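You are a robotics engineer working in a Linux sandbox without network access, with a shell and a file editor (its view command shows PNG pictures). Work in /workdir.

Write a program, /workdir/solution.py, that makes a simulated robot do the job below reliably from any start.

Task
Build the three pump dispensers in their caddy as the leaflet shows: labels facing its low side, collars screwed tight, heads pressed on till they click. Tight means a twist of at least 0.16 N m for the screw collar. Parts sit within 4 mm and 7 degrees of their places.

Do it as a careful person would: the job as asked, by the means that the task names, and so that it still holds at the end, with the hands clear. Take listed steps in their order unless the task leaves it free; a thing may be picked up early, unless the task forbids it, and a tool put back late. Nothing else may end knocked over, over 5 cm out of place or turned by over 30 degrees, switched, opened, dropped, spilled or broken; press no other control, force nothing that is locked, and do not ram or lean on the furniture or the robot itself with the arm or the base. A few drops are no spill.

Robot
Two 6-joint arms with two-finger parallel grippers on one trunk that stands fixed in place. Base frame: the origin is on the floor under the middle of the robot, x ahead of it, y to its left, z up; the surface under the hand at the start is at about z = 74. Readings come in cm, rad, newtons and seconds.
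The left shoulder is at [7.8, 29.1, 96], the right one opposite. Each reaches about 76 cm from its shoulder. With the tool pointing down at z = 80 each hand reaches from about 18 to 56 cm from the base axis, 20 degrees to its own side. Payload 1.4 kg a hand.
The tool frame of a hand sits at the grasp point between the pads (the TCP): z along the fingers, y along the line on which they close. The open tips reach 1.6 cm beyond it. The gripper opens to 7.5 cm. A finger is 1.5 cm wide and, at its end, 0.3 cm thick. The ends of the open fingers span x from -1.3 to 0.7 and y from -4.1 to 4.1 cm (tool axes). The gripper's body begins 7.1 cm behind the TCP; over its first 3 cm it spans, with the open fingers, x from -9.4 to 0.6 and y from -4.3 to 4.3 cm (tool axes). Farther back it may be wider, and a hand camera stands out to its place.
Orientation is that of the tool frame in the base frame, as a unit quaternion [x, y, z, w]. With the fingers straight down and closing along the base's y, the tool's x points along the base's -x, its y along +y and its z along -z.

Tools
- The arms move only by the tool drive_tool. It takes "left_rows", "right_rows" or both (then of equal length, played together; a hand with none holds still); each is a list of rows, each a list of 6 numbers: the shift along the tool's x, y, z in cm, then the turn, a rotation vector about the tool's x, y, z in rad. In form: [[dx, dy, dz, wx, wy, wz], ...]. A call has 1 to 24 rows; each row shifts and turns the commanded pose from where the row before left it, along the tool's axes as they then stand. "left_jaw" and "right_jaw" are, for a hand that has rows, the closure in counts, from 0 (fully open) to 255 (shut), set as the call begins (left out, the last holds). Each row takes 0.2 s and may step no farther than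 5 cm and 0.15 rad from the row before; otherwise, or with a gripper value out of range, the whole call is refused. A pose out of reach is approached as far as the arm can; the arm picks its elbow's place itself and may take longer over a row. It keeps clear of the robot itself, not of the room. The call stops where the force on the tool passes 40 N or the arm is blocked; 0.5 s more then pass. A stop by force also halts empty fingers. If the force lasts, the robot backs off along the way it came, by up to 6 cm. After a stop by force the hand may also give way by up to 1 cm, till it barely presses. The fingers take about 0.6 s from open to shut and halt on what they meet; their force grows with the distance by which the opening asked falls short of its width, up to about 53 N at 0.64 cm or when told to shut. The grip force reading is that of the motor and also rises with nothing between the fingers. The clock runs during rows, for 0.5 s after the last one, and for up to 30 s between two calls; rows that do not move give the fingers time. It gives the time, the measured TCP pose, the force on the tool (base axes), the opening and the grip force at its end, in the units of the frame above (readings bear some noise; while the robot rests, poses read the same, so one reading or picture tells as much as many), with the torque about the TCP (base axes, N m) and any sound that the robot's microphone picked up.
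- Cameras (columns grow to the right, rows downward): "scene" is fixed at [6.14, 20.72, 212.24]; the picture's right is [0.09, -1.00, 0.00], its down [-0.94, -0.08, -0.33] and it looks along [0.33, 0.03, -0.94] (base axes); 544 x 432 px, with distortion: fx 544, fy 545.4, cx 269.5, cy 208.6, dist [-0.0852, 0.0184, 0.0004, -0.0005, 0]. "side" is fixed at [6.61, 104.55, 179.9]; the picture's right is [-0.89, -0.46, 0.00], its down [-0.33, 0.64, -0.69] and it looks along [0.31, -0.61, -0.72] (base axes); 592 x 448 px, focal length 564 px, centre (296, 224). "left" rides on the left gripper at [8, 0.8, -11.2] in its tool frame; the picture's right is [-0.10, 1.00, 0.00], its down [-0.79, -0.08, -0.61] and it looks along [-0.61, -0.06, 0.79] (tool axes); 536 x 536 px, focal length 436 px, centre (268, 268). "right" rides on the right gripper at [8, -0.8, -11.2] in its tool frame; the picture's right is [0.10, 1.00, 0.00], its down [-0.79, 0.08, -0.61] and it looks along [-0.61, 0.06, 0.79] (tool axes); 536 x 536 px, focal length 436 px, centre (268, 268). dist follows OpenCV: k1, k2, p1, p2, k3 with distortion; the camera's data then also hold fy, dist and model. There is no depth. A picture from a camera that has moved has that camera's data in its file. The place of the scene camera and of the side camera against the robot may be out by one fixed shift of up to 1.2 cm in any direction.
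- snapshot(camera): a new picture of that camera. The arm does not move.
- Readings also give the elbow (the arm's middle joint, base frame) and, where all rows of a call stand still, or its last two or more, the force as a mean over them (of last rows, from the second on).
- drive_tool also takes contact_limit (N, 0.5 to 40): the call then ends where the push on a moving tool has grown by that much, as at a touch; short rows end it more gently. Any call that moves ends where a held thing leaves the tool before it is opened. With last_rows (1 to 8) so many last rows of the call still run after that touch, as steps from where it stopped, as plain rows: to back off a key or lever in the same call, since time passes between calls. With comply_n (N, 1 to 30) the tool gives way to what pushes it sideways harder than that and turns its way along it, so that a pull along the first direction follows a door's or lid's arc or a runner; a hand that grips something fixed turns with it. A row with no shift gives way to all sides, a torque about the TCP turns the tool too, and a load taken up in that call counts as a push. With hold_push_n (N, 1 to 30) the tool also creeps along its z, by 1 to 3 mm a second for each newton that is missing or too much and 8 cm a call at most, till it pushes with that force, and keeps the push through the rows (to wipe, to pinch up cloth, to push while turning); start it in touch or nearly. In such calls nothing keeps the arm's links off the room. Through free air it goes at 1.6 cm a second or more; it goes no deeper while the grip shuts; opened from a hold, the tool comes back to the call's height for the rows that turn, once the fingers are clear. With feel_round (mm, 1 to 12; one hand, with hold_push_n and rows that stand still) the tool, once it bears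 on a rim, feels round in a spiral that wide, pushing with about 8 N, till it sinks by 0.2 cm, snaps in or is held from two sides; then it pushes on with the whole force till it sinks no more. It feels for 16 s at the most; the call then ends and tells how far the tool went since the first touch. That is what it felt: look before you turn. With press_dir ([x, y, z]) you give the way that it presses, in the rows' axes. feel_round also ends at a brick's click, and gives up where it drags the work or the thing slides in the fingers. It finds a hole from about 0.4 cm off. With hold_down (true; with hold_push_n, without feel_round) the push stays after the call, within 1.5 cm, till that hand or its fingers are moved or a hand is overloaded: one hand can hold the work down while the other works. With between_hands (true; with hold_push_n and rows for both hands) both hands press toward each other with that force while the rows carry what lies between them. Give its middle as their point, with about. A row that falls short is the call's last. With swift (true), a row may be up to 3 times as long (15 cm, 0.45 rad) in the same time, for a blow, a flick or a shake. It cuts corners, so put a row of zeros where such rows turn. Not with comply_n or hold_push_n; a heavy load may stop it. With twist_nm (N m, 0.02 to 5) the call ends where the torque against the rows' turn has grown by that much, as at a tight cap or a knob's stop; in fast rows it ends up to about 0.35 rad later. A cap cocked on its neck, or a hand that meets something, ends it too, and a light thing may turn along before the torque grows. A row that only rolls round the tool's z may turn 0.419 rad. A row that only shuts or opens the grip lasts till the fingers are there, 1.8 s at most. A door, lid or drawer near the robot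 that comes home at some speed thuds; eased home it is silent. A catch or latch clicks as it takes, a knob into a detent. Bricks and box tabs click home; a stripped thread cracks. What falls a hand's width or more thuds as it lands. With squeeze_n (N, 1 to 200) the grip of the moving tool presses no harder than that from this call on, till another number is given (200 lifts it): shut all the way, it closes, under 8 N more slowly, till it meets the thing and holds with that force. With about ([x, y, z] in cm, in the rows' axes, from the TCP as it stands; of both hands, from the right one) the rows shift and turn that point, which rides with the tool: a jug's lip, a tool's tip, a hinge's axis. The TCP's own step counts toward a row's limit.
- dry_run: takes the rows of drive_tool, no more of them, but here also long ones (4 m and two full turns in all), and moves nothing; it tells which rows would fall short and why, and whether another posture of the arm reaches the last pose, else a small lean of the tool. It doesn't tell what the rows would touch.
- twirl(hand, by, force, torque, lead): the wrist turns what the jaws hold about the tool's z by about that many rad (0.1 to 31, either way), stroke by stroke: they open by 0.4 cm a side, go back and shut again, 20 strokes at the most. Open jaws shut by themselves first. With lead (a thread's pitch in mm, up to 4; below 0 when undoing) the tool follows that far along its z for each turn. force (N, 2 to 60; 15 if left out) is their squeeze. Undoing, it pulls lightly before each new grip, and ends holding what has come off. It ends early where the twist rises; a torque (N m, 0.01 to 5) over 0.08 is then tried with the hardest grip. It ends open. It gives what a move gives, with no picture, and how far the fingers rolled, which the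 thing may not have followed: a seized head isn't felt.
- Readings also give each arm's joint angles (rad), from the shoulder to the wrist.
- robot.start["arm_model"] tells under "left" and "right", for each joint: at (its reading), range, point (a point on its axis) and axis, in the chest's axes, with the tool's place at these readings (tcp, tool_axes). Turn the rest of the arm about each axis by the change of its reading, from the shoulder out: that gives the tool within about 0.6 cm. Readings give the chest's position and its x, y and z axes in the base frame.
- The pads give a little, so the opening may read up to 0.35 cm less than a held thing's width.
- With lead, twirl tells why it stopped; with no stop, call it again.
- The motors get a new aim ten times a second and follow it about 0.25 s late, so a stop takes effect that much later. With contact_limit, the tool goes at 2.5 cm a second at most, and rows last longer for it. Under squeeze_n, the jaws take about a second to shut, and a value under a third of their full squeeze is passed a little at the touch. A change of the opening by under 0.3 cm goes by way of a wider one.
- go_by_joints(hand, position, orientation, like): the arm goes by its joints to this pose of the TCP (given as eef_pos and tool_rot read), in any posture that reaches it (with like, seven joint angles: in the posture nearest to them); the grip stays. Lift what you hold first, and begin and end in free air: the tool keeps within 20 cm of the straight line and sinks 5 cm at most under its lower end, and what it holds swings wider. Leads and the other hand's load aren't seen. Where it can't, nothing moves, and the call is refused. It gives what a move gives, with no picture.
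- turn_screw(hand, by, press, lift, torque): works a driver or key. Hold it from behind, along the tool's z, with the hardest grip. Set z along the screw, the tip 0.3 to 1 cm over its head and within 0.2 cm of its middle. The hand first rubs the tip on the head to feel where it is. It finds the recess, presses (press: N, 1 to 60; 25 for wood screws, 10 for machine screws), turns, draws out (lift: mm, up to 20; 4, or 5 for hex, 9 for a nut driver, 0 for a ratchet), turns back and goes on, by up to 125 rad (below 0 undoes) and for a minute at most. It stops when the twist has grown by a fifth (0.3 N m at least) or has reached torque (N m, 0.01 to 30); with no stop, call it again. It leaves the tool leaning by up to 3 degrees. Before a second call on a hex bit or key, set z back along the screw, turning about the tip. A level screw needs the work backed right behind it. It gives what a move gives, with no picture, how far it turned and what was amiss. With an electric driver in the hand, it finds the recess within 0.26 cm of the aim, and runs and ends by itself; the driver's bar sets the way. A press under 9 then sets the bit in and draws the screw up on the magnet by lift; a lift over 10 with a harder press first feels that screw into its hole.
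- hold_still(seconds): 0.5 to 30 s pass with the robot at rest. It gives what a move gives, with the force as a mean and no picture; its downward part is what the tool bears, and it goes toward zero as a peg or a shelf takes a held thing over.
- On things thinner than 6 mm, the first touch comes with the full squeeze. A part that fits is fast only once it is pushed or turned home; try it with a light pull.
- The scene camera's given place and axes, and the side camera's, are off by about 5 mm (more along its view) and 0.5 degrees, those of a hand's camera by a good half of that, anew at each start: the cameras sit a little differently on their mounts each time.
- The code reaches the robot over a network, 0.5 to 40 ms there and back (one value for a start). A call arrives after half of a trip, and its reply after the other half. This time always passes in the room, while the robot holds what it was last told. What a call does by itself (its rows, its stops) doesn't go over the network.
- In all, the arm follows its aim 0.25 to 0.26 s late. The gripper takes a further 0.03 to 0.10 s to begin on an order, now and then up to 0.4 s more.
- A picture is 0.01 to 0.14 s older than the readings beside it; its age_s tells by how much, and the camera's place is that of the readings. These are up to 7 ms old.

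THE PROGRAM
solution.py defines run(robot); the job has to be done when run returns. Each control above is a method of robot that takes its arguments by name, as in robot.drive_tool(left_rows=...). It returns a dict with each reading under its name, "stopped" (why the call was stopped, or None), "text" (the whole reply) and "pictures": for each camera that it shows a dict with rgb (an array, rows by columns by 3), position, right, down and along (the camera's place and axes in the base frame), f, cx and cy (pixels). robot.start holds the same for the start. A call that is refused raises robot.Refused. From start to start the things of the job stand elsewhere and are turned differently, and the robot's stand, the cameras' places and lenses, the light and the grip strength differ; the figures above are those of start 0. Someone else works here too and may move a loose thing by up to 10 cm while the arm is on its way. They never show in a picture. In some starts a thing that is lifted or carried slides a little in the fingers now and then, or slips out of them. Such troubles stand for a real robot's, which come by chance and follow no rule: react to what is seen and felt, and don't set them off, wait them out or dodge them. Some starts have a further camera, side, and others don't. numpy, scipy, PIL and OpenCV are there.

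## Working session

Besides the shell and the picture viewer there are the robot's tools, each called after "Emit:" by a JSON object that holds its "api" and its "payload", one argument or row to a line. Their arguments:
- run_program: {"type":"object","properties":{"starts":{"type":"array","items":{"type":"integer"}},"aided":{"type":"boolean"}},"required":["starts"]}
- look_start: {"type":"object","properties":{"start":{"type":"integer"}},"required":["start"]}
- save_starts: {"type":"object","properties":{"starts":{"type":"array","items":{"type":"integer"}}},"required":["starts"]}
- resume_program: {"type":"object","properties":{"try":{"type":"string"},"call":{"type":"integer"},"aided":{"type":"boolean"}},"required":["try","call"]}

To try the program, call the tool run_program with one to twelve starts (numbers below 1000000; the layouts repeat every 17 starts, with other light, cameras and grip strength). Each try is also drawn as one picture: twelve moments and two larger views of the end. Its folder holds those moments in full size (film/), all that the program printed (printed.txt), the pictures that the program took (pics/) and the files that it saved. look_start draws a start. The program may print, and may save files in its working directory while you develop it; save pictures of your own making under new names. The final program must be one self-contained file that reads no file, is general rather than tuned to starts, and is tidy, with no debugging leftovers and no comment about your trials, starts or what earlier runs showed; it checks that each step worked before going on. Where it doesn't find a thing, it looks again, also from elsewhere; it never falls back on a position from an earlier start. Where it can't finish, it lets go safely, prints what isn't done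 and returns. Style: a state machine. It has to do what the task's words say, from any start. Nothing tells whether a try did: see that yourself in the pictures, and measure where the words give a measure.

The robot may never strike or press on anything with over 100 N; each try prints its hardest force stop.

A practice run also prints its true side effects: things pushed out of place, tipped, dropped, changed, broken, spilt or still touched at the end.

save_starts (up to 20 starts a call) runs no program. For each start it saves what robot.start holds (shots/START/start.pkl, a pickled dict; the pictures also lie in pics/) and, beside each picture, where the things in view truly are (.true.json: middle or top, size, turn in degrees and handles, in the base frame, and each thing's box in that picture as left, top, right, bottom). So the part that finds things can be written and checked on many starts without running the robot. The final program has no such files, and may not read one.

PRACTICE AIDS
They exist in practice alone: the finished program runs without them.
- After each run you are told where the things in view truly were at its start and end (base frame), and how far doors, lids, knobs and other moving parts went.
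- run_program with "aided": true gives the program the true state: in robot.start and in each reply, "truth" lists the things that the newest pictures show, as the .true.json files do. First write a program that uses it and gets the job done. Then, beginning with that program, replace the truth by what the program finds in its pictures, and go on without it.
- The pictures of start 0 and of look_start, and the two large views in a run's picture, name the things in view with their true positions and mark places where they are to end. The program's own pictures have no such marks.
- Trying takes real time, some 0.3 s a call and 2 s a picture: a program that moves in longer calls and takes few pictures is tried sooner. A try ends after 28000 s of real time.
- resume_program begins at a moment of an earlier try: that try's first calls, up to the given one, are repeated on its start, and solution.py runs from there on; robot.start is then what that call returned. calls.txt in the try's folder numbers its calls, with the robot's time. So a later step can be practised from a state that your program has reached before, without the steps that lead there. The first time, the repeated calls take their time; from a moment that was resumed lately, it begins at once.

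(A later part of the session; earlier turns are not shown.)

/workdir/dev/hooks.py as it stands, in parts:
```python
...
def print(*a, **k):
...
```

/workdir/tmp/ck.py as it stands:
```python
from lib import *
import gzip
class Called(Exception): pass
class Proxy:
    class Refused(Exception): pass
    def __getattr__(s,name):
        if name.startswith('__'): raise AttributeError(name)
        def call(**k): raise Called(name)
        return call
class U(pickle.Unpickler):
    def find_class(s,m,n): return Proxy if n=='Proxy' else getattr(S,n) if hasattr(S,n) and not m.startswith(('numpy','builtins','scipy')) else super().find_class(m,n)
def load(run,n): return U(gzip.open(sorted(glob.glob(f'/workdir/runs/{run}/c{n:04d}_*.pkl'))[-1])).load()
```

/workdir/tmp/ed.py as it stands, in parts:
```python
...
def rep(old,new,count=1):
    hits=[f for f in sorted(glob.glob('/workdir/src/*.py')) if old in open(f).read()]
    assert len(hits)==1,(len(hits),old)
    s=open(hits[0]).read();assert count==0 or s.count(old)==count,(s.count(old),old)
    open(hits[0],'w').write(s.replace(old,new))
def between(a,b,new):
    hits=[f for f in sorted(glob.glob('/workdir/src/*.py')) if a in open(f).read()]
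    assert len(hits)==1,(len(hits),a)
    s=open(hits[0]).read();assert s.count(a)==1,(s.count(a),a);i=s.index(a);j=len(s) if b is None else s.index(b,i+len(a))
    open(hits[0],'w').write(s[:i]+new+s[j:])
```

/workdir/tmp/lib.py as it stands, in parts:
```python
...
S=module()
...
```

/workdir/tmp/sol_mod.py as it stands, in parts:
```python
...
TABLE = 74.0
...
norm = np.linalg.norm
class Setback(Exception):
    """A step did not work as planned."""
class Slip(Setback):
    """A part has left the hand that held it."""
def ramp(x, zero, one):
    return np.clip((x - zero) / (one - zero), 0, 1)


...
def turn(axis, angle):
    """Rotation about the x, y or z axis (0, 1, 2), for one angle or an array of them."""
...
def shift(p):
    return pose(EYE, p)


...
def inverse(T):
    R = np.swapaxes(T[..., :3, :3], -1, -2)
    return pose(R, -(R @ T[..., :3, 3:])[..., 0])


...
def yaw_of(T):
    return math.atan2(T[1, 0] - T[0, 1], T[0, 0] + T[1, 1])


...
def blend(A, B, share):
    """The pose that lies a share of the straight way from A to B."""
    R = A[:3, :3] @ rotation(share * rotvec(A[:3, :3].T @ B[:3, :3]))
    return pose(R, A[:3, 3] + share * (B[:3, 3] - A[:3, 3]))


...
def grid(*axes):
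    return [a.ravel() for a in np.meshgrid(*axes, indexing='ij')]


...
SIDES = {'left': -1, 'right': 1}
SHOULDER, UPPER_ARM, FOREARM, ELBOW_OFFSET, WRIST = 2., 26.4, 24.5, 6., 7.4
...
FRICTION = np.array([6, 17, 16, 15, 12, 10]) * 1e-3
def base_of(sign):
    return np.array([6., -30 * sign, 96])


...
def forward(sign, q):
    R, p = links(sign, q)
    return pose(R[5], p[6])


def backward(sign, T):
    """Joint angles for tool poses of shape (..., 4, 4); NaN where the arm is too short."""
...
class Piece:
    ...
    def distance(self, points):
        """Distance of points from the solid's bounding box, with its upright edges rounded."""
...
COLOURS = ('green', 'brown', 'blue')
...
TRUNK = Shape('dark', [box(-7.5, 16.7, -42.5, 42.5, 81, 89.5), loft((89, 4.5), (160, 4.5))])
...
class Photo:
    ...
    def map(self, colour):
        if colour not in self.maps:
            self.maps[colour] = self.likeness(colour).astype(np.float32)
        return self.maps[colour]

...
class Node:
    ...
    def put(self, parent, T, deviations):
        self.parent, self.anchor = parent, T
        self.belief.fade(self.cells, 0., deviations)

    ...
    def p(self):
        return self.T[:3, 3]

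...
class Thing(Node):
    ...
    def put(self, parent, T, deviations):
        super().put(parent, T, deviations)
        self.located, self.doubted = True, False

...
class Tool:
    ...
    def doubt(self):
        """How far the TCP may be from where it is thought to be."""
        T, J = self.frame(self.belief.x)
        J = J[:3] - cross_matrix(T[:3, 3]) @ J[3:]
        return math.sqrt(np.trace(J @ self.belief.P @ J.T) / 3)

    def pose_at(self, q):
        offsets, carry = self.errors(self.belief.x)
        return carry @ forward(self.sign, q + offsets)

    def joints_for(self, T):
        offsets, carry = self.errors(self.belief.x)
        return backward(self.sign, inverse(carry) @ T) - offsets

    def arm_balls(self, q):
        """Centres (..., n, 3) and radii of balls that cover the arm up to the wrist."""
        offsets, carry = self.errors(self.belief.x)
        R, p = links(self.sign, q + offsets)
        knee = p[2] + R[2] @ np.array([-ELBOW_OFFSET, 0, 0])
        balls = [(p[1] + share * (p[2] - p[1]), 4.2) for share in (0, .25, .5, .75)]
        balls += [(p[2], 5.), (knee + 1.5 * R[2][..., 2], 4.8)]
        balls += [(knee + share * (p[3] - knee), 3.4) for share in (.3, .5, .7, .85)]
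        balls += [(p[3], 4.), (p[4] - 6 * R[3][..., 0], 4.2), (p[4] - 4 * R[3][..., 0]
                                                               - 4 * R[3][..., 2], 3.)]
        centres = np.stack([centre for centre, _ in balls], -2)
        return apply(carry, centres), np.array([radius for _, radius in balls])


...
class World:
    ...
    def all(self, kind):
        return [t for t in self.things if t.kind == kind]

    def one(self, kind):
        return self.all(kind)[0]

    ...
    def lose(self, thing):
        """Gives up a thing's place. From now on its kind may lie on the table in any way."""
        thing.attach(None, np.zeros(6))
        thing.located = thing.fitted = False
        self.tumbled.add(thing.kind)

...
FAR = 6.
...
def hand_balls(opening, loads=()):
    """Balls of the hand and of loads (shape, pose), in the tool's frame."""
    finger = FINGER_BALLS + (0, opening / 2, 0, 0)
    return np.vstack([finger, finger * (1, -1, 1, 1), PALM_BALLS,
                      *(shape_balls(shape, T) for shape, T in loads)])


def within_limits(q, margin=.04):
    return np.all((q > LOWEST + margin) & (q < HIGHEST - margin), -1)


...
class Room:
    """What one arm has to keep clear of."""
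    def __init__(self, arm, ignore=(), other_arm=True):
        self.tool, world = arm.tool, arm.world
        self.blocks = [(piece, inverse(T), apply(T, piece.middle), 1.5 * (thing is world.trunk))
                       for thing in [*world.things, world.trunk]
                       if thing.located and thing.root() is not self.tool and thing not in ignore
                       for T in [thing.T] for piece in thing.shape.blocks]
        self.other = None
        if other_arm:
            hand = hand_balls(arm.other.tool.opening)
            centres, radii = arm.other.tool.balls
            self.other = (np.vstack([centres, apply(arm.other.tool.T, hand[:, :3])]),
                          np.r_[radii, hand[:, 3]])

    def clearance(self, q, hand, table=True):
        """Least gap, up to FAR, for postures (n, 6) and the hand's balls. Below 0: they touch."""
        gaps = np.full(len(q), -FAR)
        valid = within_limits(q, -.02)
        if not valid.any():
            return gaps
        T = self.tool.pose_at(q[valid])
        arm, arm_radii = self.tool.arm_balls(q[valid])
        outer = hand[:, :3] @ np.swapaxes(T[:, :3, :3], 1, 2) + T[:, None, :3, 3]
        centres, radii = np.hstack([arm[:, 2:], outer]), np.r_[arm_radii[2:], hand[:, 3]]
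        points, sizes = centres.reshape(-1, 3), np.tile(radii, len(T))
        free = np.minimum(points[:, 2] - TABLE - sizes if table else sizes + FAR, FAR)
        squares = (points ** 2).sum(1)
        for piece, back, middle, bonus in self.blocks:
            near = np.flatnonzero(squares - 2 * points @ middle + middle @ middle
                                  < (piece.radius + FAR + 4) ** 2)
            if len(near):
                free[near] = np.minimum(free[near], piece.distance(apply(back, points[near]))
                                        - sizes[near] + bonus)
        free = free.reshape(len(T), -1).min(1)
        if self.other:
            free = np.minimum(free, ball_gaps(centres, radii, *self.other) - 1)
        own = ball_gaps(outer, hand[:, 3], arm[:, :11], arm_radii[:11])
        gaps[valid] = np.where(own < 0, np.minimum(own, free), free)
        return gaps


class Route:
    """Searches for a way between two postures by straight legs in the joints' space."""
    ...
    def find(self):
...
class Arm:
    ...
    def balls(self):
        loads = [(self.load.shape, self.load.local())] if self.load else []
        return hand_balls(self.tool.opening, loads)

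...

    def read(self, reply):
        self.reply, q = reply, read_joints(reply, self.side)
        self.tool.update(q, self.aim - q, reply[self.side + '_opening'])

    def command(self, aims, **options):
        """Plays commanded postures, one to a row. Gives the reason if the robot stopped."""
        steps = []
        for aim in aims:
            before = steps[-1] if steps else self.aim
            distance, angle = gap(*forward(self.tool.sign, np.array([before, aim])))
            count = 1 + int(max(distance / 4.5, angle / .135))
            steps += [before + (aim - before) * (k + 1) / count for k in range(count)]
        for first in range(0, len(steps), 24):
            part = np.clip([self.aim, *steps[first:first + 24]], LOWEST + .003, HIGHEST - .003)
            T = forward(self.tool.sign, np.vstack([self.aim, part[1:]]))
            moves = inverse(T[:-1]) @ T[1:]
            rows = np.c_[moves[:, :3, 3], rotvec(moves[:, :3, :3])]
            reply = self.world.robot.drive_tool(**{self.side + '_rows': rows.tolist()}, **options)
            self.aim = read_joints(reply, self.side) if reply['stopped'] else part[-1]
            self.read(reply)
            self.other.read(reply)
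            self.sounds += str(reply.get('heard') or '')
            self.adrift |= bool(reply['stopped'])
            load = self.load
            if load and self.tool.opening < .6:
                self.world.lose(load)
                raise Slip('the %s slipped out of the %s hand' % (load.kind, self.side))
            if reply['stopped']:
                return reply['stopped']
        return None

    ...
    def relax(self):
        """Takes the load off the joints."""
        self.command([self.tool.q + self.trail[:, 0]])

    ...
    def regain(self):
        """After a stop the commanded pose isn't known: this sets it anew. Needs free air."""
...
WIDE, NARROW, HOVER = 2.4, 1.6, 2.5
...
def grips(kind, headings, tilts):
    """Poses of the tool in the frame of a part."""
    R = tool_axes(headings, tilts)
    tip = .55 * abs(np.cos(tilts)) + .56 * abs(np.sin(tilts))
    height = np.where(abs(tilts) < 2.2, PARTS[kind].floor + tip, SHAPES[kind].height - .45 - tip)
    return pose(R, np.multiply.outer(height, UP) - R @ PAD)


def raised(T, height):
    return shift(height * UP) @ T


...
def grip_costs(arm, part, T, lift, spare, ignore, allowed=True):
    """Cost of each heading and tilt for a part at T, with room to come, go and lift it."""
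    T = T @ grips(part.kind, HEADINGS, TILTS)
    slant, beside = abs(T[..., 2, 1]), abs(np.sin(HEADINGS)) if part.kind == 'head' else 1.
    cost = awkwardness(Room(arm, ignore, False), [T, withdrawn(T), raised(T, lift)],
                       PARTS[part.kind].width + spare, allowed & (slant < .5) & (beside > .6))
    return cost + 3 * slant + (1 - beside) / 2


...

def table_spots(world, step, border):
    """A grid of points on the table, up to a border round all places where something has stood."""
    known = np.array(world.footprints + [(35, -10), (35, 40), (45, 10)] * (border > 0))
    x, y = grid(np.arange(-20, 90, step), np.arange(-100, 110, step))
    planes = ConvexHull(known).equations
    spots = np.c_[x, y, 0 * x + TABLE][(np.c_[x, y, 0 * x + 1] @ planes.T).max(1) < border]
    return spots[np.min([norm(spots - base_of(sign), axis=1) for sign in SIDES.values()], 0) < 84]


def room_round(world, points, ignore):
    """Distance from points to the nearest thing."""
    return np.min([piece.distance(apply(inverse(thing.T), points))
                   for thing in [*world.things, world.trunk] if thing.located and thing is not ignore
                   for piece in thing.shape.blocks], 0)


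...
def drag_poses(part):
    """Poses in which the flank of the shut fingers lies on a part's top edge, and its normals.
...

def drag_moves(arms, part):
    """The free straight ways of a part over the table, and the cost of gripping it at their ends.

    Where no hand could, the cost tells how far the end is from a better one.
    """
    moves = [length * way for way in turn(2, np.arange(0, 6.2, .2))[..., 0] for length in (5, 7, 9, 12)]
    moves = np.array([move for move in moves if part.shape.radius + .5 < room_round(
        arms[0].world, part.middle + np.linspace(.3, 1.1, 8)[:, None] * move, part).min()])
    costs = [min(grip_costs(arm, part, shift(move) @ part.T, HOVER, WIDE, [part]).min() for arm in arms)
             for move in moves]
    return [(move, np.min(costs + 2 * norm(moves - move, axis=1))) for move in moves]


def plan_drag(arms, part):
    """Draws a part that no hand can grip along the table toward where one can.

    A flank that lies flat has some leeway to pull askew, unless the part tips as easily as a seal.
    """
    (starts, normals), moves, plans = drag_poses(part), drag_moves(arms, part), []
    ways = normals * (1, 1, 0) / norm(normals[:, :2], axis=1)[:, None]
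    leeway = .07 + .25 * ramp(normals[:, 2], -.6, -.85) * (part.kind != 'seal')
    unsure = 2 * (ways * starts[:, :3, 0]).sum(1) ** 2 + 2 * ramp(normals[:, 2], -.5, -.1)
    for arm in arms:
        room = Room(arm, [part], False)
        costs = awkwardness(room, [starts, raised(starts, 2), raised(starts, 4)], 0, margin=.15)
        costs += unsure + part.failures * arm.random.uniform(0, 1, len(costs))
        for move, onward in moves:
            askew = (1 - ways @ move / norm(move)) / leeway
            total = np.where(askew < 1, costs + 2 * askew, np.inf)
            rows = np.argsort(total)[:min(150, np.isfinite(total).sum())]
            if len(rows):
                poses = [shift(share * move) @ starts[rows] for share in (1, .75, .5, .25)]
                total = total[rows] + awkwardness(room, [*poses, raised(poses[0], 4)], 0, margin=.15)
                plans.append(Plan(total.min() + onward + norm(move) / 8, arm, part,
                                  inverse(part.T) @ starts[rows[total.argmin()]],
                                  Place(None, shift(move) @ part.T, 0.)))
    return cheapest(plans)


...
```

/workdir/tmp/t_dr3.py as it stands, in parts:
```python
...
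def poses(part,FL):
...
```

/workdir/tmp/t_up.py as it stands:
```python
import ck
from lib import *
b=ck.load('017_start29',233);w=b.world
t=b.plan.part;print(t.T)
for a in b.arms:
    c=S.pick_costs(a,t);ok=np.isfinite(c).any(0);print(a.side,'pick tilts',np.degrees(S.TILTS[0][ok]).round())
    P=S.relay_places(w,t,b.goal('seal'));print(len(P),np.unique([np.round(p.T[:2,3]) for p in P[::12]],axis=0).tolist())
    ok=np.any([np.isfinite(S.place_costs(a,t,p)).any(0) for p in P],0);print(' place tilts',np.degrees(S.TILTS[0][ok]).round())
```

```bash
cd /workdir; export OMP_NUM_THREADS=1 OPENBLAS_NUM_THREADS=1; sed -i "s/29',233/29',270/" tmp/t_up.py; python tmp/t_up.py | cut -c1-250
```

```text
[[-1.    0.08  0.01 40.84]
 [ 0.08  1.    0.01 39.91]
 [-0.01  0.01 -1.   75.22]
 [ 0.    0.    0.    1.  ]]
left pick tilts [-180. -175. -170. -165. -160. -155. -150. -145. -140. -135.  145.  150.  155.  160.  165.  170.  175.]
72 [[23.0, 0.0], [23.0, 10.0], [31.0, -6.0], [31.0, 42.0], [35.0, 52.0], [41.0, 44.0]]
 place tilts [-105. -100.  -95.  -90.  -85.  -80.  -75.  -70.  -65.  -60.  -55.  -50.  -45.  -40.  -35.  -30.  -25.   35.   40.   45.   50.   55.   60.   65.   70.   75.   80.   85.   90.   95.  100.  105.  110.
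  115.]
right pick tilts []
72 [[23.0, 0.0], [23.0, 10.0], [31.0, -6.0], [31.0, 42.0], [35.0, 52.0], [41.0, 44.0]]
 place tilts [-105. -100.  -95.  -90.  -85.  -80.  -75.  -70.  -65.  -60.  -55.  -50.  -45.  -40.  -35.  -30.  -25.   35.   40.   45.   50.   55.   60.   65.   70.   75.   80.   85.   90.   95.  100.  105.  110.
  115.]
```

```bash
cd /workdir/tmp; export OMP_NUM_THREADS=1 OPENBLAS_NUM_THREADS=1; cat ed.py; cp -r ../src ../src_v17; cat > e1.py <<'E'
from ed import *
# --- wrist balls
rep("""        balls += [(p[3], 4.), (p[4] - 6 * R[3][..., 0], 4.2), (p[4] - 4 * R[3][..., 0]
                                                               - 4 * R[3][..., 2], 3.)]
""","""        balls += [(p[3], 4.), (p[4], 3.3), (p[4] - 3 * R[5][..., 2], 3.3)]
        balls += [(p[4] + R[3] @ [-6., 0, 0], 4.2), (p[4] + R[3] @ [-4., 0, -4], 3.)]
""")
# --- trunk by the readings
rep("""        self.tool, world = arm.tool, arm.world
        self.blocks""","""        self.arm, self.tool, world = arm, arm.tool, arm.world
        self.blocks""")
rep("""        outer = hand[:, :3] @ np.swapaxes(T[:, :3, :3], 1, 2) + T[:, None, :3, 3]
""","""        outer = carried(T, hand)
""")
rep("""        free = free.reshape(len(T), -1).min(1)
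""","""        free = np.minimum(free.reshape(len(T), -1).min(1), self.arm.trunk_gaps(q[valid], hand))
""")
rep('''def within_limits(''','''def carried(T, balls):
    """Centres of a hand's balls at each of its poses."""
    return balls[:, :3] @ np.swapaxes(T[:, :3, :3], 1, 2) + T[:, None, :3, 3]


def within_limits(''')
rep('''    def read(self, reply):
''','''    def trunk_gaps(self, q, hand):
        """The robot keeps a hand off its trunk by the commanded pose, not by the true one."""
        T, gaps = forward(self.tool.sign, q + self.trail[:, 0]), np.full(len(q), FAR)
        near = np.flatnonzero(T[:, 0, 3] < 42)
        if len(near):
            points = carried(T[near], hand).reshape(-1, 3)
            away = np.min([piece.distance(points) for piece in TRUNK.pieces], 0)
            gaps[near] = np.minimum((away.reshape(len(near), -1) - hand[:, 3]).min(1) + .5, FAR)
        return gaps

    def read(self, reply):
''')
rep("""            self.adrift |= bool(reply['stopped'])
            load = self.load
            if load and self.tool.opening < .6:
                self.world.lose(load)
                raise Slip('the %s slipped out of the %s hand' % (load.kind, self.side))
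""","""            short = 'out of reach' in reply['text']
            if short and not reply['stopped']:
                self.aim = self.tool.q + self.trail[:, 0]
            self.adrift |= short or bool(reply['stopped'])
            load = self.load
            if load and self.tool.opening < .6:
                self.world.lose(load)
                raise Slip('the %s slipped out of the %s hand' % (load.kind, self.side))
            if short:
                raise Setback('the %s arm fell short of its aim' % self.side)
            if 'leant on' in reply['text'] and not self.backing:
                raise Setback('the %s arm touched something' % self.side)
""")
E
echo
```

```text
import glob
def rep(old,new,count=1):
    hits=[f for f in sorted(glob.glob('/workdir/src/*.py')) if old in open(f).read()]
    assert len(hits)==1,(len(hits),old)
    s=open(hits[0]).read();assert count==0 or s.count(old)==count,(s.count(old),old)
    open(hits[0],'w').write(s.replace(old,new))
def between(a,b,new):
    hits=[f for f in sorted(glob.glob('/workdir/src/*.py')) if a in open(f).read()]
    assert len(hits)==1,(len(hits),a)
    s=open(hits[0]).read();assert s.count(a)==1,(s.count(a),a);i=s.index(a);j=len(s) if b is None else s.index(b,i+len(a))
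    open(hits[0],'w').write(s[:i]+new+s[j:])
```

```bash
cd /workdir/tmp; export OMP_NUM_THREADS=1 OPENBLAS_NUM_THREADS=1; python - <<'E'
s=open('e1.py').read()
s=s.replace("""            if 'leant on' in reply['text'] and not self.backing:
                raise Setback('the %s arm touched something' % self.side)
""","")
s+='''
rep("""            if reply['stopped']:
                return reply['stopped']
        return None
""","""            if 'leant on' in reply['text']:
                return 'it touched something'
            if reply['stopped']:
                return reply['stopped']
        return None
""")
rep("""            if norm(self.force) > 8:
                break
""","""            self.caution = min(self.caution + .3, 1.5)
            if norm(self.force) > 8 or 'blocked;' not in stopped:
                break
""")
rep("""        self.sounds = ''
        self.aim,""","""        self.sounds, self.caution = '', 0.
        self.aim,""")
rep("""        if (abs(lag) > 2 * FRICTION + .04).any() and norm(self.force) > 12:
            self.relax()
            raise Setback('the %s arm is held back' % self.side)
""","""        if (abs(lag) > 2 * FRICTION + .04).any() and norm(self.force) > 12:
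            self.relax()
            raise Setback('the %s arm is held back' % self.side)
        self.adrift |= bool((abs(lag) > 2 * FRICTION + .06).any())
""")
between("    def travel(self, goal, margin=2.):","        path = []\\n",\'\'\'    def route(self, goal):
        """Stops on a way to a posture. A load stays upright if it can, and a bottle always."""
        load = self.load
        for margin, steady in ((2., load), (1.6, load), (1.2, load and load.kind in COLOURS)):
            stops = Route(self, goal, margin + self.caution + 2 * self.tool.doubt(), steady).find()
            if stops:
                return stops
        raise Setback('found no free way for the %s arm' % self.side)

    def travel(self, goal):
        """Goes round all obstacles to a posture."""
        if self.adrift:
            self.regain()
        stops = self.route(goal)
\'\'\')
rep("""        raise Setback('found no free way for the %s arm' % self.tool.side)
""","""        return None
""")
rep("""        T = self.tool.pose_at(middles)
        T[:, :3, 3] +=""","""        T = self.tool.pose_at(middles)
        T[::2] = [blend(*self.poses, share) for share in shares[::2, 0]]
        T[:, :3, 3] +=""")
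rep("""        if not within_limits(q, .003).all():
            raise""","""        gaps = self.trunk_gaps(np.reshape(q, (-1, 6)), hand_balls(self.tool.opening))
        if not within_limits(q, .003).all() or gaps[-1] < .2:
            raise""")
rep("""        q = self.tool.joints_for(poses)
        gaps""","""        q = self.tool.joints_for(poses, .5)
        gaps""")
rep("""    def joints_for(self, T):""","""    def joints_for(self, T, excess=0.):""")
rep("backward(self.sign, inverse(carry) @ T) - offsets","backward(self.sign, inverse(carry) @ T, excess) - offsets")
rep(\'\'\'def backward(sign, T):
    """Joint angles for tool poses of shape (..., 4, 4); NaN where the arm is too short."""\'\'\',
\'\'\'def backward(sign, T, excess=0.):
    """Joint angles for tool poses of shape (..., 4, 4); NaN where the arm is too short.

    A pose that is too far by less than excess is served by a nearly straight arm.
    """\'\'\')
rep("""    bend = np.arccos(np.where(abs(cosine) <= 1, cosine, np.nan))
""","""    within = (cosine > -1) & (np.hypot(out, up) < UPPER_ARM + lower - .2 + excess)
    cosine = np.where(within, np.minimum(cosine, .985), np.nan)
    bend = np.arccos(cosine)
""")
'''
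open('e1.py','w').write(s)
E
python e1.py && cd .. && cat > tmp/t_hard.py <<'E'
import ck
from lib import *
CASES={'a':('017_start17',505,'collar'),'b':('017_start21',678,'head'),'b2':('017_start21',692,'head'),'c':('017_start31',686,'head'),'d':('017_start23',93,'blue'),'e':('017_start27',0,'head'),'f':('017_start33',0,'collar')}
def get(k):
    run,n,kind=CASES[k];b=ck.load(run,n)
    for a in b.arms:a.caution=0;a.tool.balls=a.tool.arm_balls(a.tool.q)
    return b,b.world,[t for t in b.world.all(kind) if not t.fitted][0]
if __name__=='__main__':
  for k in sys.argv[1:]:
    b,w,t=get(k);print(k,t.p,'yaw',math.degrees(S.yaw_of(t.T)),'rack',w.one('rack').p,'caddy',b.caddy.p,'leaflet',w.one('leaflet').p,[a.tool.base.p for a in b.arms],[np.linalg.norm((a.tool.base.p-t.p)[:2]) for a in b.arms])
    t0=time.time();p=S.plan_drag(b.arms,t)
    print('  ',time.time()-t0,p.cost,p.arm and (p.arm.side,p.place.T[:3,3],p.arm.tool.joints_for(t.T@p.grip)))
E
python tmp/t_hard.py a b b2 c d
```

```text
a [73.49 -4.13 73.99] yaw 6.993114361473807 rack [55.1  -2.44 74.  ] caddy [48.95 34.8  74.  ] leaflet [69. 27. 74.] [array([ 6.77, 30.6 , 95.85]), array([  6., -30.,  96.])] [np.float64(75.22002476828737), np.float64(72.2791175933873)]
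   7.260274648666382 12.6054668167023 ('right', array([69.54, -7.19, 73.99]), array([ 0.25,  1.62,  0.54, -0.16,  0.88, -1.58]))
b [61.55 16.29 74.  ] yaw 171.31674752961203 rack [49.77 16.83 73.99] caddy [39.48 39.97 74.  ] leaflet [59. 54. 74.] [array([ 5.02, 29.88, 95.72]), array([  6., -30.,  96.])] [np.float64(58.13979554068076), np.float64(72.31240604278018)]
   10.589656829833984 7.857093101016431 ('left', array([57.27, 18.87, 74.  ]), array([0.07, 1.29, 0.77, 0.72, 1.2 , 1.23]))
b2 [57.32 18.34 74.  ] yaw 162.34120536114193 rack [49.77 16.81 73.99] caddy [39.48 39.95 74.  ] leaflet [59. 54. 74.] [array([ 5.02, 29.87, 95.71]), array([  6., -30.,  96.])] [np.float64(53.560200501868856), np.float64(70.50423192863597)]
   10.652597904205322 inf None
c [76.22 -9.89 73.99] yaw -71.06721605892831 rack [55.38 -7.44 74.01] caddy [32.38 28.1  74.01] leaflet [70. 18. 74.] [array([ 6.35, 30.23, 95.8 ]), array([  4.6 , -29.8 ,  95.85])] [np.float64(80.56847368281726), np.float64(74.33397134618043)]
   4.606369972229004 inf None
d [58.37 87.52 74.01] yaw 95.9558092175807 rack [51.16 17.43 74.  ] caddy [47.25 44.76 74.01] leaflet [66. 39. 74.] [array([ 5.46, 30.23, 96.18]), array([  6., -30.,  96.])] [np.float64(77.98683883026989), np.float64(128.66117961591036)]
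   6.205094814300537 inf None
```

```bash
cd /workdir; cat runs/01[56]*/trials.txt | grep "'P'" | sed -E "s/[][(),']//g" | sort | awk '{printf "%s|",$0; if(NR%2==0)print ""}' | cut -c1-260 | head -50
```

```text
collar P 0.4 2.0 14 -0.14 0.83 touch -0.11 -0.04 0.09 finger 4.62 0.38 -0.72 part 3.53 0.87 5.4 tilt 0|collar P 0.4 2.0 20 0.13 0.4 touch -0.01 0.1 0.11 finger 4.42 0.11 -0.38 part 2.69 0.46 0.0 tilt 0|
collar P 0.4 2.0 26 -0.03 0.06 touch -0.12 -0.1 -0.02 finger 4.58 -0.3 -0.62 part 2.84 -0.46 0.0 tilt 0|collar P 0.4 2.0 26 -0.11 0.85 touch -0.15 -0.2 -0.05 finger 4.52 -0.13 -0.62 part 2.85 -0.61 0.0 tilt 0|
collar P 0.4 2.0 26 -0.43 -0.23 touch 0.21 0.18 -0.18 finger 4.93 0.19 -0.25 part 3.91 0.49 0.0 tilt 0|collar P 0.4 2.0 26 0.18 -0.98 touch -0.05 -0.03 0.09 finger 3.97 -0.15 -0.55 part 2.71 -0.86 0.0 tilt 0|
collar P 0.4 2.0 50 -0.65 0.7 touch 0.03 -0.03 -0.01 finger 4.69 0.57 -0.23 part 3.97 1.28 0.5 tilt 90|collar P 0.4 2.0 50 0.08 -0.76 touch 0.18 0.07 0.03 finger 4.36 0.23 -0.36 part 0.98 -0.04 0.0 tilt 0|
collar P 0.4 2.0 50 0.57 0.45 touch -0.06 0.06 0.01 finger 4.64 -0.38 -0.53 part 0.28 -0.03 0.0 tilt 0|collar P 0.4 2.0 50 0.76 0.17 touch 0.09 -0.04 0.01 finger 4.78 -0.03 -0.42 part -0.18 0.13 0.0 tilt 0|
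collar P 0.4 2.0 56 -0.8 0.55 touch -0.13 -0.1 0.2 finger 4.95 0.5 -0.67 part 4.37 0.4 0.0 tilt 0|collar P 0.4 2.0 8 0.13 -0.01 touch 0.02 0.25 0.08 finger 4.54 -0.07 -0.03 part 2.67 -0.15 0.0 tilt 0|
collar P 0.4 5.0 26 -0.34 0.7 touch 0.08 0.24 -0.02 finger 3.95 0.5 -0.79 part 3.91 1.31 5.2 tilt 7|collar P 0.4 5.0 50 -0.02 1.0 touch 0.31 0.25 -0.01 finger 3.53 -0.09 -0.23 part 3.1 0.75 0.0 tilt 0|
collar P 0.4 5.0 50 -0.29 -0.5 touch 0.13 -0.02 -0.06 finger 4.62 -0.62 -0.32 part 3.7 -0.43 0.0 tilt 0|collar P 0.4 5.0 50 -0.29 -0.77 touch -0.2 0.04 0.34 finger 3.33 -0.69 -0.63 part 2.44 -1.4 0.0 tilt 0|
collar P 0.4 5.0 50 -0.39 -0.03 touch 0.31 -0.11 0.08 finger 3.92 0.61 -0.42 part 3.06 0.32 0.0 tilt 0|collar P 0.4 5.0 50 -0.48 -0.59 touch 0.14 -0.27 0.07 finger 3.64 1.12 -0.36 part 3.35 1.35 0.0 tilt 0|
collar P 0.4 5.0 50 -0.77 -0.24 touch 0.19 0.22 -0.01 finger 3.69 0.52 -0.27 part 3.55 0.83 0.0 tilt 0|collar P 0.4 5.0 50 0.03 -1.0 touch -0.24 0.07 0.14 finger 2.42 -0.3 0.03 part -0.14 0.02 0.0 tilt 0|
collar P 0.4 5.0 50 0.57 0.69 touch 0.09 0.16 -0.02 finger 4.01 -0.74 -0.27 part 2.8 0.13 0.0 tilt 0|collar P 0.4 5.0 56 -0.46 -0.66 touch -1.05 0.12 1.44 finger 5.34 -0.25 -0.79 part 4.78 -0.01 0.0 tilt 0|
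collar P 0.4 5.0 62 -0.88 0.17 touch 0.04 0.06 -0.04 finger 4.88 -0.35 -0.31 part 4.07 -0.41 0.0 tilt 0|collar P 0.4 5.0 62 0.78 0.28 touch -0.46 0.11 -0.21 finger 4.51 0.29 -0.26 part 2.33 -0.15 0.0 tilt 0|
head P 0.4 2.0 14 0.08 -0.91 touch 0.03 -0.22 0.06 finger 4.66 -0.17 -0.08 part 2.13 0.17 0.0 tilt 0|head P 0.4 2.0 14 0.18 -0.98 touch -0.18 0.08 -0.03 finger 4.53 -0.07 0.04 part 3.23 -0.26 0.0 tilt 0|
head P 0.4 2.0 20 -0.04 -0.64 touch 1.36 -0.83 5.45 finger 1.35 0.02 -0.17 part 0.03 0.1 0.0 tilt 84|head P 0.4 2.0 26 0.19 -0.01 touch -0.13 -0.05 0.16 finger 4.26 0.27 -0.01 part 3.31 0.39 0.0 tilt 0|
head P 0.4 2.0 26 0.42 -0.38 touch -0.02 -0.03 0.15 finger 4.16 0.33 -0.04 part 3.88 0.3 0.0 tilt 0|head P 0.4 2.0 50 -0.67 0.48 touch 0.15 0.01 0.02 finger 5.92 -0.78 -2.25 part 3.28 3.26 -0.2 tilt 83|
head P 0.4 2.0 50 0.74 -0.45 touch -0.09 -0.26 0.13 finger 4.69 0.03 -0.77 part 0.22 -0.04 0.0 tilt 0|head P 0.4 2.0 56 0.79 -0.28 touch -0.03 -0.11 0.04 finger 4.84 0.18 -0.13 part 1.5 -0.1 -0.2 tilt 83|
head P 0.4 2.0 62 -0.84 -0.13 touch 0.18 0.1 -0.06 finger 5.01 -1.61 -2.11 part 1.04 -0.45 -0.2 tilt 83|head P 0.4 2.0 62 0.64 -0.77 touch -0.31 0.43 0.01 finger 4.75 0.18 0.17 part 2.5 -0.17 0.0 tilt 0|
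head P 0.4 5.0 14 -0.23 0.31 touch -0.03 -0.22 -0.24 finger 3.59 -0.0 0.16 part 3.36 0.02 0.0 tilt 0|head P 0.4 5.0 50 -0.25 -0.81 touch -0.68 0.12 0.19 finger 5.33 2.33 -2.17 part 3.15 -1.0 -0.2 tilt 83|
head P 0.4 5.0 50 -0.61 -0.07 touch 0.04 0.0 -0.1 finger 4.46 0.95 -1.05 part -0.2 0.01 0.0 tilt 0|head P 0.4 5.0 50 0.63 -0.27 touch 0.16 -0.15 0.19 finger 3.53 0.55 -1.07 part -0.36 0.17 0.0 tilt 0|
head P 0.4 5.0 50 0.69 -0.41 touch 0.05 0.03 -0.02 finger 4.98 0.08 -0.5 part 1.47 -0.12 -0.2 tilt 84|head P 0.4 5.0 50 0.76 -0.4 touch 0.01 -0.03 0.03 finger 5.14 0.61 -0.64 part 1.6 2.01 -0.2 tilt 83|
head P 0.4 5.0 62 -0.7 -0.44 touch 0.2 0.06 -0.03 finger 4.77 -0.79 -1.69 part -0.2 -0.3 0.0 tilt 0|head P 0.4 5.0 62 0.65 -0.76 touch 0.11 0.11 -0.08 finger 3.27 -0.65 0.12 part 2.78 -0.99 0.0 tilt 0|
seal P 0.4 2.0 26 -0.42 0.86 touch 0.0 0.06 0.03 finger 6.04 0.31 -1.23 part 2.1 0.16 0.4 tilt 69|seal P 0.4 2.0 50 0.57 0.45 touch -0.05 0.24 -0.42 finger 4.81 0.41 -0.82 part 0.29 -0.06 0.0 tilt 0|
seal P 0.4 5.0 50 -0.28 -0.5 touch -0.12 0.33 -0.28 finger 5.16 0.06 -0.69 part 1.19 0.16 0.4 tilt 69|seal P 0.4 5.0 50 -0.6 0.61 touch 0.19 0.27 -0.37 finger 4.75 1.22 -1.07 part 3.03 -1.21 0.0 tilt 0|
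seal P 0.4 5.0 56 -0.53 -0.59 touch 0.25 -0.1 -0.29 finger 3.56 -0.96 -0.98 part 1.15 -0.6 0.4 tilt 69|
```

```bash
cd /workdir; export OMP_NUM_THREADS=1 OPENBLAS_NUM_THREADS=1; cat > tmp/t_h2.py <<'E'
from t_hard import *
k,side=sys.argv[1],int(sys.argv[2])
b,w,t=get(k);a=b.arms[side];T0=t.T
rad=(t.p-a.tool.base.p)*(1,1,0);rad/=np.linalg.norm(rad)
for back in map(float,sys.argv[3:]):
    t.put(None,S.shift(-back*rad)@T0,S.ON_TABLE*.1)
    st,ways=S.drag_poses(t);room=S.Room(a,[t],False)
    q=a.tool.joints_for(st);ok=S.within_limits(q,.06);st,ways,q=st[ok],ways[ok],q[ok]
    hand=S.hand_balls(0);hand[:,3]-=S.ramp(hand[:,2],-4,-1)
    g=room.clearance(q,hand);gw=room.clearance(a.tool.joints_for(S.raised(st,4)),hand)
    d=np.round((np.degrees(np.arctan2(ways[:,1],ways[:,0])-math.atan2(-rad[1],-rad[0]))+180)%360/15)*15-180
    print('back',back,len(st))
    for v in np.unique(d):
        m=np.flatnonzero(d==v);k=m[np.minimum(g,gw)[m].argmax()]
        if g[k]>-.7:print('  off radial',v,len(m),'best %.2f up %.2f'%(g[k],gw[k]),'tilt %.0f nz %.2f'%(np.degrees(np.arccos(-st[k,2,2])),ways[k,2]),q[k])
E
python tmp/t_h2.py c 1 0 .7 1.4
```

```text
back 0.0 518
back 0.7 976
  off radial -60.0 81 best -0.65 up 2.72 tilt 65 nz -0.77 [ 0.23  1.59  0.48  0.02  1.31 -0.94]
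  off radial -45.0 47 best -0.45 up 1.00 tilt 68 nz -0.95 [ 0.15  1.7   0.43 -0.1   1.4   1.81]
  off radial 75.0 136 best -0.59 up 0.13 tilt 74 nz -0.96 [ 0.17  1.66  0.53 -0.26  1.32  1.31]
back 1.4 1497
  off radial -75.0 142 best -0.22 up 3.37 tilt 62 nz -0.71 [ 0.27  1.54  0.54  0.05  1.51 -0.75]
  off radial -60.0 119 best 0.07 up 3.44 tilt 62 nz -0.76 [ 0.23  1.55  0.51  0.07  1.32 -0.96]
  off radial -45.0 82 best 0.22 up 3.36 tilt 62 nz -0.81 [ 0.22  1.58  0.47  0.11  1.23 -1.11]
  off radial -30.0 56 best 0.36 up 1.37 tilt 74 nz -0.96 [ 0.15  1.64  0.54 -0.17  0.87 -1.46]
  off radial -15.0 37 best -0.24 up 1.76 tilt 65 nz -0.96 [ 0.16  1.64  0.49 -0.05  1.4   1.7 ]
  off radial 0.0 30 best -0.47 up 2.66 tilt 60 nz -0.92 [ 0.24  1.59  0.46  0.15  1.26 -1.52]
  off radial 15.0 36 best -0.38 up 2.45 tilt 60 nz -0.93 [ 0.23  1.59  0.45  0.18  1.17 -1.68]
  off radial 30.0 58 best -0.48 up 2.45 tilt 60 nz -0.94 [ 0.21  1.61  0.43  0.21  1.08 -1.84]
  off radial 45.0 100 best -0.57 up 0.94 tilt 62 nz -0.89 [0.21 1.57 0.51 0.04 1.54 1.26]
  off radial 60.0 164 best -0.21 up 0.11 tilt 62 nz -0.81 [0.22 1.56 0.51 0.05 1.55 1.07]
  off radial 75.0 175 best -0.16 up -0.03 tilt 62 nz -0.71 [0.25 1.54 0.54 0.05 1.65 0.92]
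```

```bash
cd /workdir/tmp; export OMP_NUM_THREADS=1 OPENBLAS_NUM_THREADS=1; cat > e2.py <<'E'
from ed import *
between('def table_spots(','def room_round(','''def on_table(world, points, border):
    """Which points lie within a border round all places where something has stood."""
    known = np.array(world.footprints + [(35, -10), (35, 40), (45, 10)] * (border > 2))
    planes = ConvexHull(known).equations
    return (points[:, :2] @ planes[:, :2].T + planes[:, 2]).max(1) < border


def table_spots(world, step, border):
    x, y = grid(np.arange(-20, 90, step), np.arange(-100, 110, step))
    spots = np.c_[x, y, 0 * x + TABLE]
    reach = np.min([norm(spots - base_of(sign), axis=1) for sign in SIDES.values()], 0)
    return spots[on_table(world, spots, border) & (reach < 88)]


''')
between('def drag_moves(','def plan_drag(','''def drag_moves(arms, part):
    """The free straight ways of a part over the table, and the cost of gripping it at their ends.

    An end counts if it allows a dozen grips. Elsewhere the cost tells how far off such an end is.
    """
    world, ways = arms[0].world, turn(2, np.arange(0, 6.2, .2))[..., 0]
    moves = np.vstack([length * ways for length in (5, 7, 9, 12, 15)])
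    shares = np.linspace(.3, 1.1, 8)[:, None]
    moves = np.array([move for move in moves[on_table(world, part.middle + moves, 2)]
                      if room_round(world, part.middle + shares * move, part).min()
                      > part.shape.radius + .5])
    costs = [np.sort([grip_costs(arm, part, shift(move) @ part.T, HOVER, WIDE, [part])
                      for arm in arms], axis=None)[11] for move in moves]
    return [(move, min(30, np.min(costs + 2 * norm(moves - move, axis=1)))) for move in moves]


''')
rep("""    return cost + 3 * slant + (1 - beside) / 2
""","""    return cost + 3 * slant + 2.5 * ramp(beside, .95, .6) ** 2
""")
E
python e2.py; cd ..; python tmp/t_hard.py a b;  python tmp/t_h2.py b 0 0; cat > tmp/t_h3.py <<'E'
from t_hard import *
b,w,t=get(sys.argv[1]);T0=t.T
xs=np.arange(-10,5,2.);print('      ',xs+t.p[0])
for dy in np.arange(20,-21,-3.):
    row=[]
    for dx in xs:
        c=np.sort([S.grip_costs(a,t,S.shift((dx,dy,0))@T0,2.5,2.4,[t]) for a in b.arms],axis=None);row.append('%4.1f/%4.1f'%(c[0],c[11]))
    print('%5.1f'%(T0[1,3]+dy),' '.join(row).replace(' inf','   -'))
E
python tmp/t_h3.py b
```

```text
a [73.49 -4.13 73.99] yaw 6.993114361473807 rack [55.1  -2.44 74.  ] caddy [48.95 34.8  74.  ] leaflet [69. 27. 74.] [array([ 6.77, 30.6 , 95.85]), array([  6., -30.,  96.])] [np.float64(75.22002476828737), np.float64(72.2791175933873)]
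   6.031444311141968 37.3978938465785 ('right', array([69.54, -7.19, 73.99]), array([ 0.25,  1.62,  0.54, -0.16,  0.88, -1.58]))
b [61.55 16.29 74.  ] yaw 171.31674752961203 rack [49.77 16.83 73.99] caddy [39.48 39.97 74.  ] leaflet [59. 54. 74.] [array([ 5.02, 29.88, 95.72]), array([  6., -30.,  96.])] [np.float64(58.13979554068076), np.float64(72.31240604278018)]
   8.86060881614685 33.53962221858342 ('left', array([57.27, 18.87, 74.  ]), array([0.07, 1.29, 0.77, 0.72, 1.2 , 1.23]))
back 0.0 16207
  off radial -165.0 47 best -0.53 up 1.60 tilt 48 nz -0.26 [ 0.08  1.35  0.61  0.97  0.77 -1.07]
  off radial -150.0 201 best 1.84 up 2.20 tilt 34 nz -0.20 [ 0.15  1.33  0.57  1.02  1.04 -1.04]
  off radial -135.0 340 best -0.08 up -0.08 tilt 42 nz -0.38 [ 0.11  1.35  0.58  0.95  0.89 -0.75]
  off radial -45.0 953 best -0.14 up -0.14 tilt 45 nz -0.19 [0.39 1.25 0.81 0.69 2.27 1.03]
  off radial -30.0 1194 best 2.23 up 2.23 tilt 40 nz -0.32 [0.36 1.35 0.57 0.95 2.2  1.34]
  off radial -15.0 1369 best 2.41 up 2.61 tilt 42 nz -0.50 [0.37 1.22 0.86 0.76 2.25 1.63]
  off radial 0.0 1398 best 2.42 up 2.58 tilt 28 nz -0.59 [ 0.39  1.24  0.84  0.69  1.87 -1.33]
  off radial 15.0 1390 best 2.45 up 3.03 tilt 31 nz -0.61 [0.1  1.09 1.2  0.38 1.37 1.6 ]
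  off radial 30.0 1250 best 2.44 up 2.93 tilt 31 nz -0.56 [0.09 1.1  1.19 0.4  1.32 1.71]
  off radial 45.0 992 best 2.28 up 2.50 tilt 28 nz -0.33 [ 0.2   1.23  0.76  0.76  1.31 -0.96]
  off radial 60.0 859 best 1.35 up 1.35 tilt 45 nz -0.12 [ 0.1   1.12  1.1   0.38  1.   -0.73]
  off radial 165.0 70 best -0.39 up -0.38 tilt 42 nz -0.13 [0.38 1.36 0.56 1.08 2.3  1.27]
       [51.55 53.55 55.55 57.55 59.55 61.55 63.55 65.55]
 36.3    -/   -    -/   -    -/   -    -/   -    -/   -    -/   -    -/   -    -/   -
 33.3    -/   -    -/   -    -/   -    -/   -    -/   -    -/   -    -/   -    -/   -
 30.3    -/   -    -/   -    -/   -    -/   -    -/   -    -/   -    -/   -    -/   -
 27.3    -/   -    -/   -    -/   -    -/   -    -/   -    -/   -    -/   -    -/   -
 24.3    -/   -    -/   -    -/   -  3.5/   -  1.0/   -  3.0/   -    -/   -    -/   -
 21.3    -/   -    -/   -    -/   -    -/   -  0.7/   -  1.2/   -  2.2/   -    -/   -
 18.3    -/   -    -/   -    -/   -    -/   -  0.7/   -  1.0/   -    -/   -    -/   -
 15.3    -/   -    -/   -    -/   -    -/   -  1.7/   -  1.1/   -  1.2/   -  2.0/   -
 12.3    -/   -    -/   -    -/   -    -/   -  0.5/   -  0.7/   -  1.2/   -  1.7/   -
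  9.3    -/   -    -/   -    -/   -    -/   -  0.5/   -  1.8/   -  1.5/   -  2.1/   -
  6.3  1.2/   -    -/   -    -/   -    -/   -  0.6/   -  1.2/   -    -/   -    -/   -
  3.3  0.4/ 1.3  0.5/   -  0.8/   -  0.3/ 1.2  0.5/ 2.4  0.7/   -  1.5/   -    -/   -
  0.3  0.3/ 0.3  0.3/ 0.5  0.3/ 0.5  0.3/ 0.6  0.3/ 1.4  0.5/   -  0.8/   -  1.9/   -
 -2.7  0.3/ 0.3  0.3/ 0.3  0.3/ 0.4  0.3/ 0.5  0.3/ 1.0  0.4/ 2.3  0.6/   -  1.2/   -
```

```bash
cd /workdir && wc -l src/*.py && cat mk.sh && ls dev tmp runs | head -150
```

```text
   192 src/p1_geometry.py
   128 src/p2_shapes.py
   198 src/p3_vision.py
   239 src/p4_belief.py
   492 src/p5_world.py
   356 src/p6_motion.py
   334 src/p7_plans.py
   607 src/p8_task.py
  2546 total
#!/bin/bash
# usage: mk.sh [extra files]  -> development build
cd /workdir; cat src/p*.py dev/hooks.py "$@" > solution.py; python -m py_compile solution.py && rm -rf __pycache__
dev:
ex1.py
ex2.py
ex3.py
ex4.py
ex_base.py
hooks.py
kin0.py
vis0.py
x1.py
x2.py
x3.py
x4.py

runs:
002_start1
003_start0
004_start11
004_start12
004_start2
005_start19
006_start2
006_start5
007_start2
007_start5
008_start12
008_start13
009_start12
010_start12
011_start12
012_start12
013_start0
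013_start13
013_start7
013_start8
014_start0
014_start1
014_start13
014_start3
014_start7
014_start8
015_start1
015_start10
015_start12
015_start13
015_start3
015_start5
015_start8
015_start9
016_start1
016_start10
016_start12
016_start3
016_start5
016_start9
017_start17
017_start19
017_start21
017_start22
017_start23
017_start26
017_start27
017_start28
017_start29
017_start31
017_start32
017_start33
018_start33
019_start1

tmp:
L.sh
a.txt
arm1.py
arm2.py
b.txt
c11.png
c12.png
c2.png
cal1.py
cal11.pkl
cal12.pkl
cal2.pkl
cal2.py
ck.py
crop.py
dims.py
e1.py
e2.py
e3.py
e4.py
e5.py
e6.py
e7.py
e8.py
ed.py
errfit.py
ev1.txt
ev2.txt
events.py
fail11.pkl
fail2.pkl
fing.py
geo.py
ims.pkl
lay.py
leaf0.png
lib.py
logs.py
m.png
m1.png
m2.png
m3.png
mont.py
o1.txt
o2.txt
plot.py
r1.pkl
r2.pkl
rec.py
rect.py
replay.py
score.py
serv.py
sol_mod.py
src_before_ctx
stiff.py
t_b.py
t_block.py
t_calls.py
t_cmap.py
t_d.py
t_detect.py
t_dr.py
t_dr2.py
t_dr3.py
t_dr4.py
t_dr5.py
t_faces.py
t_far.py
t_far2.py
t_fitshape.py
t_h2.py
t_h3.py
t_hard.py
t_held.py
t_lag.py
t_lean.py
t_maps.py
t_one.py
```

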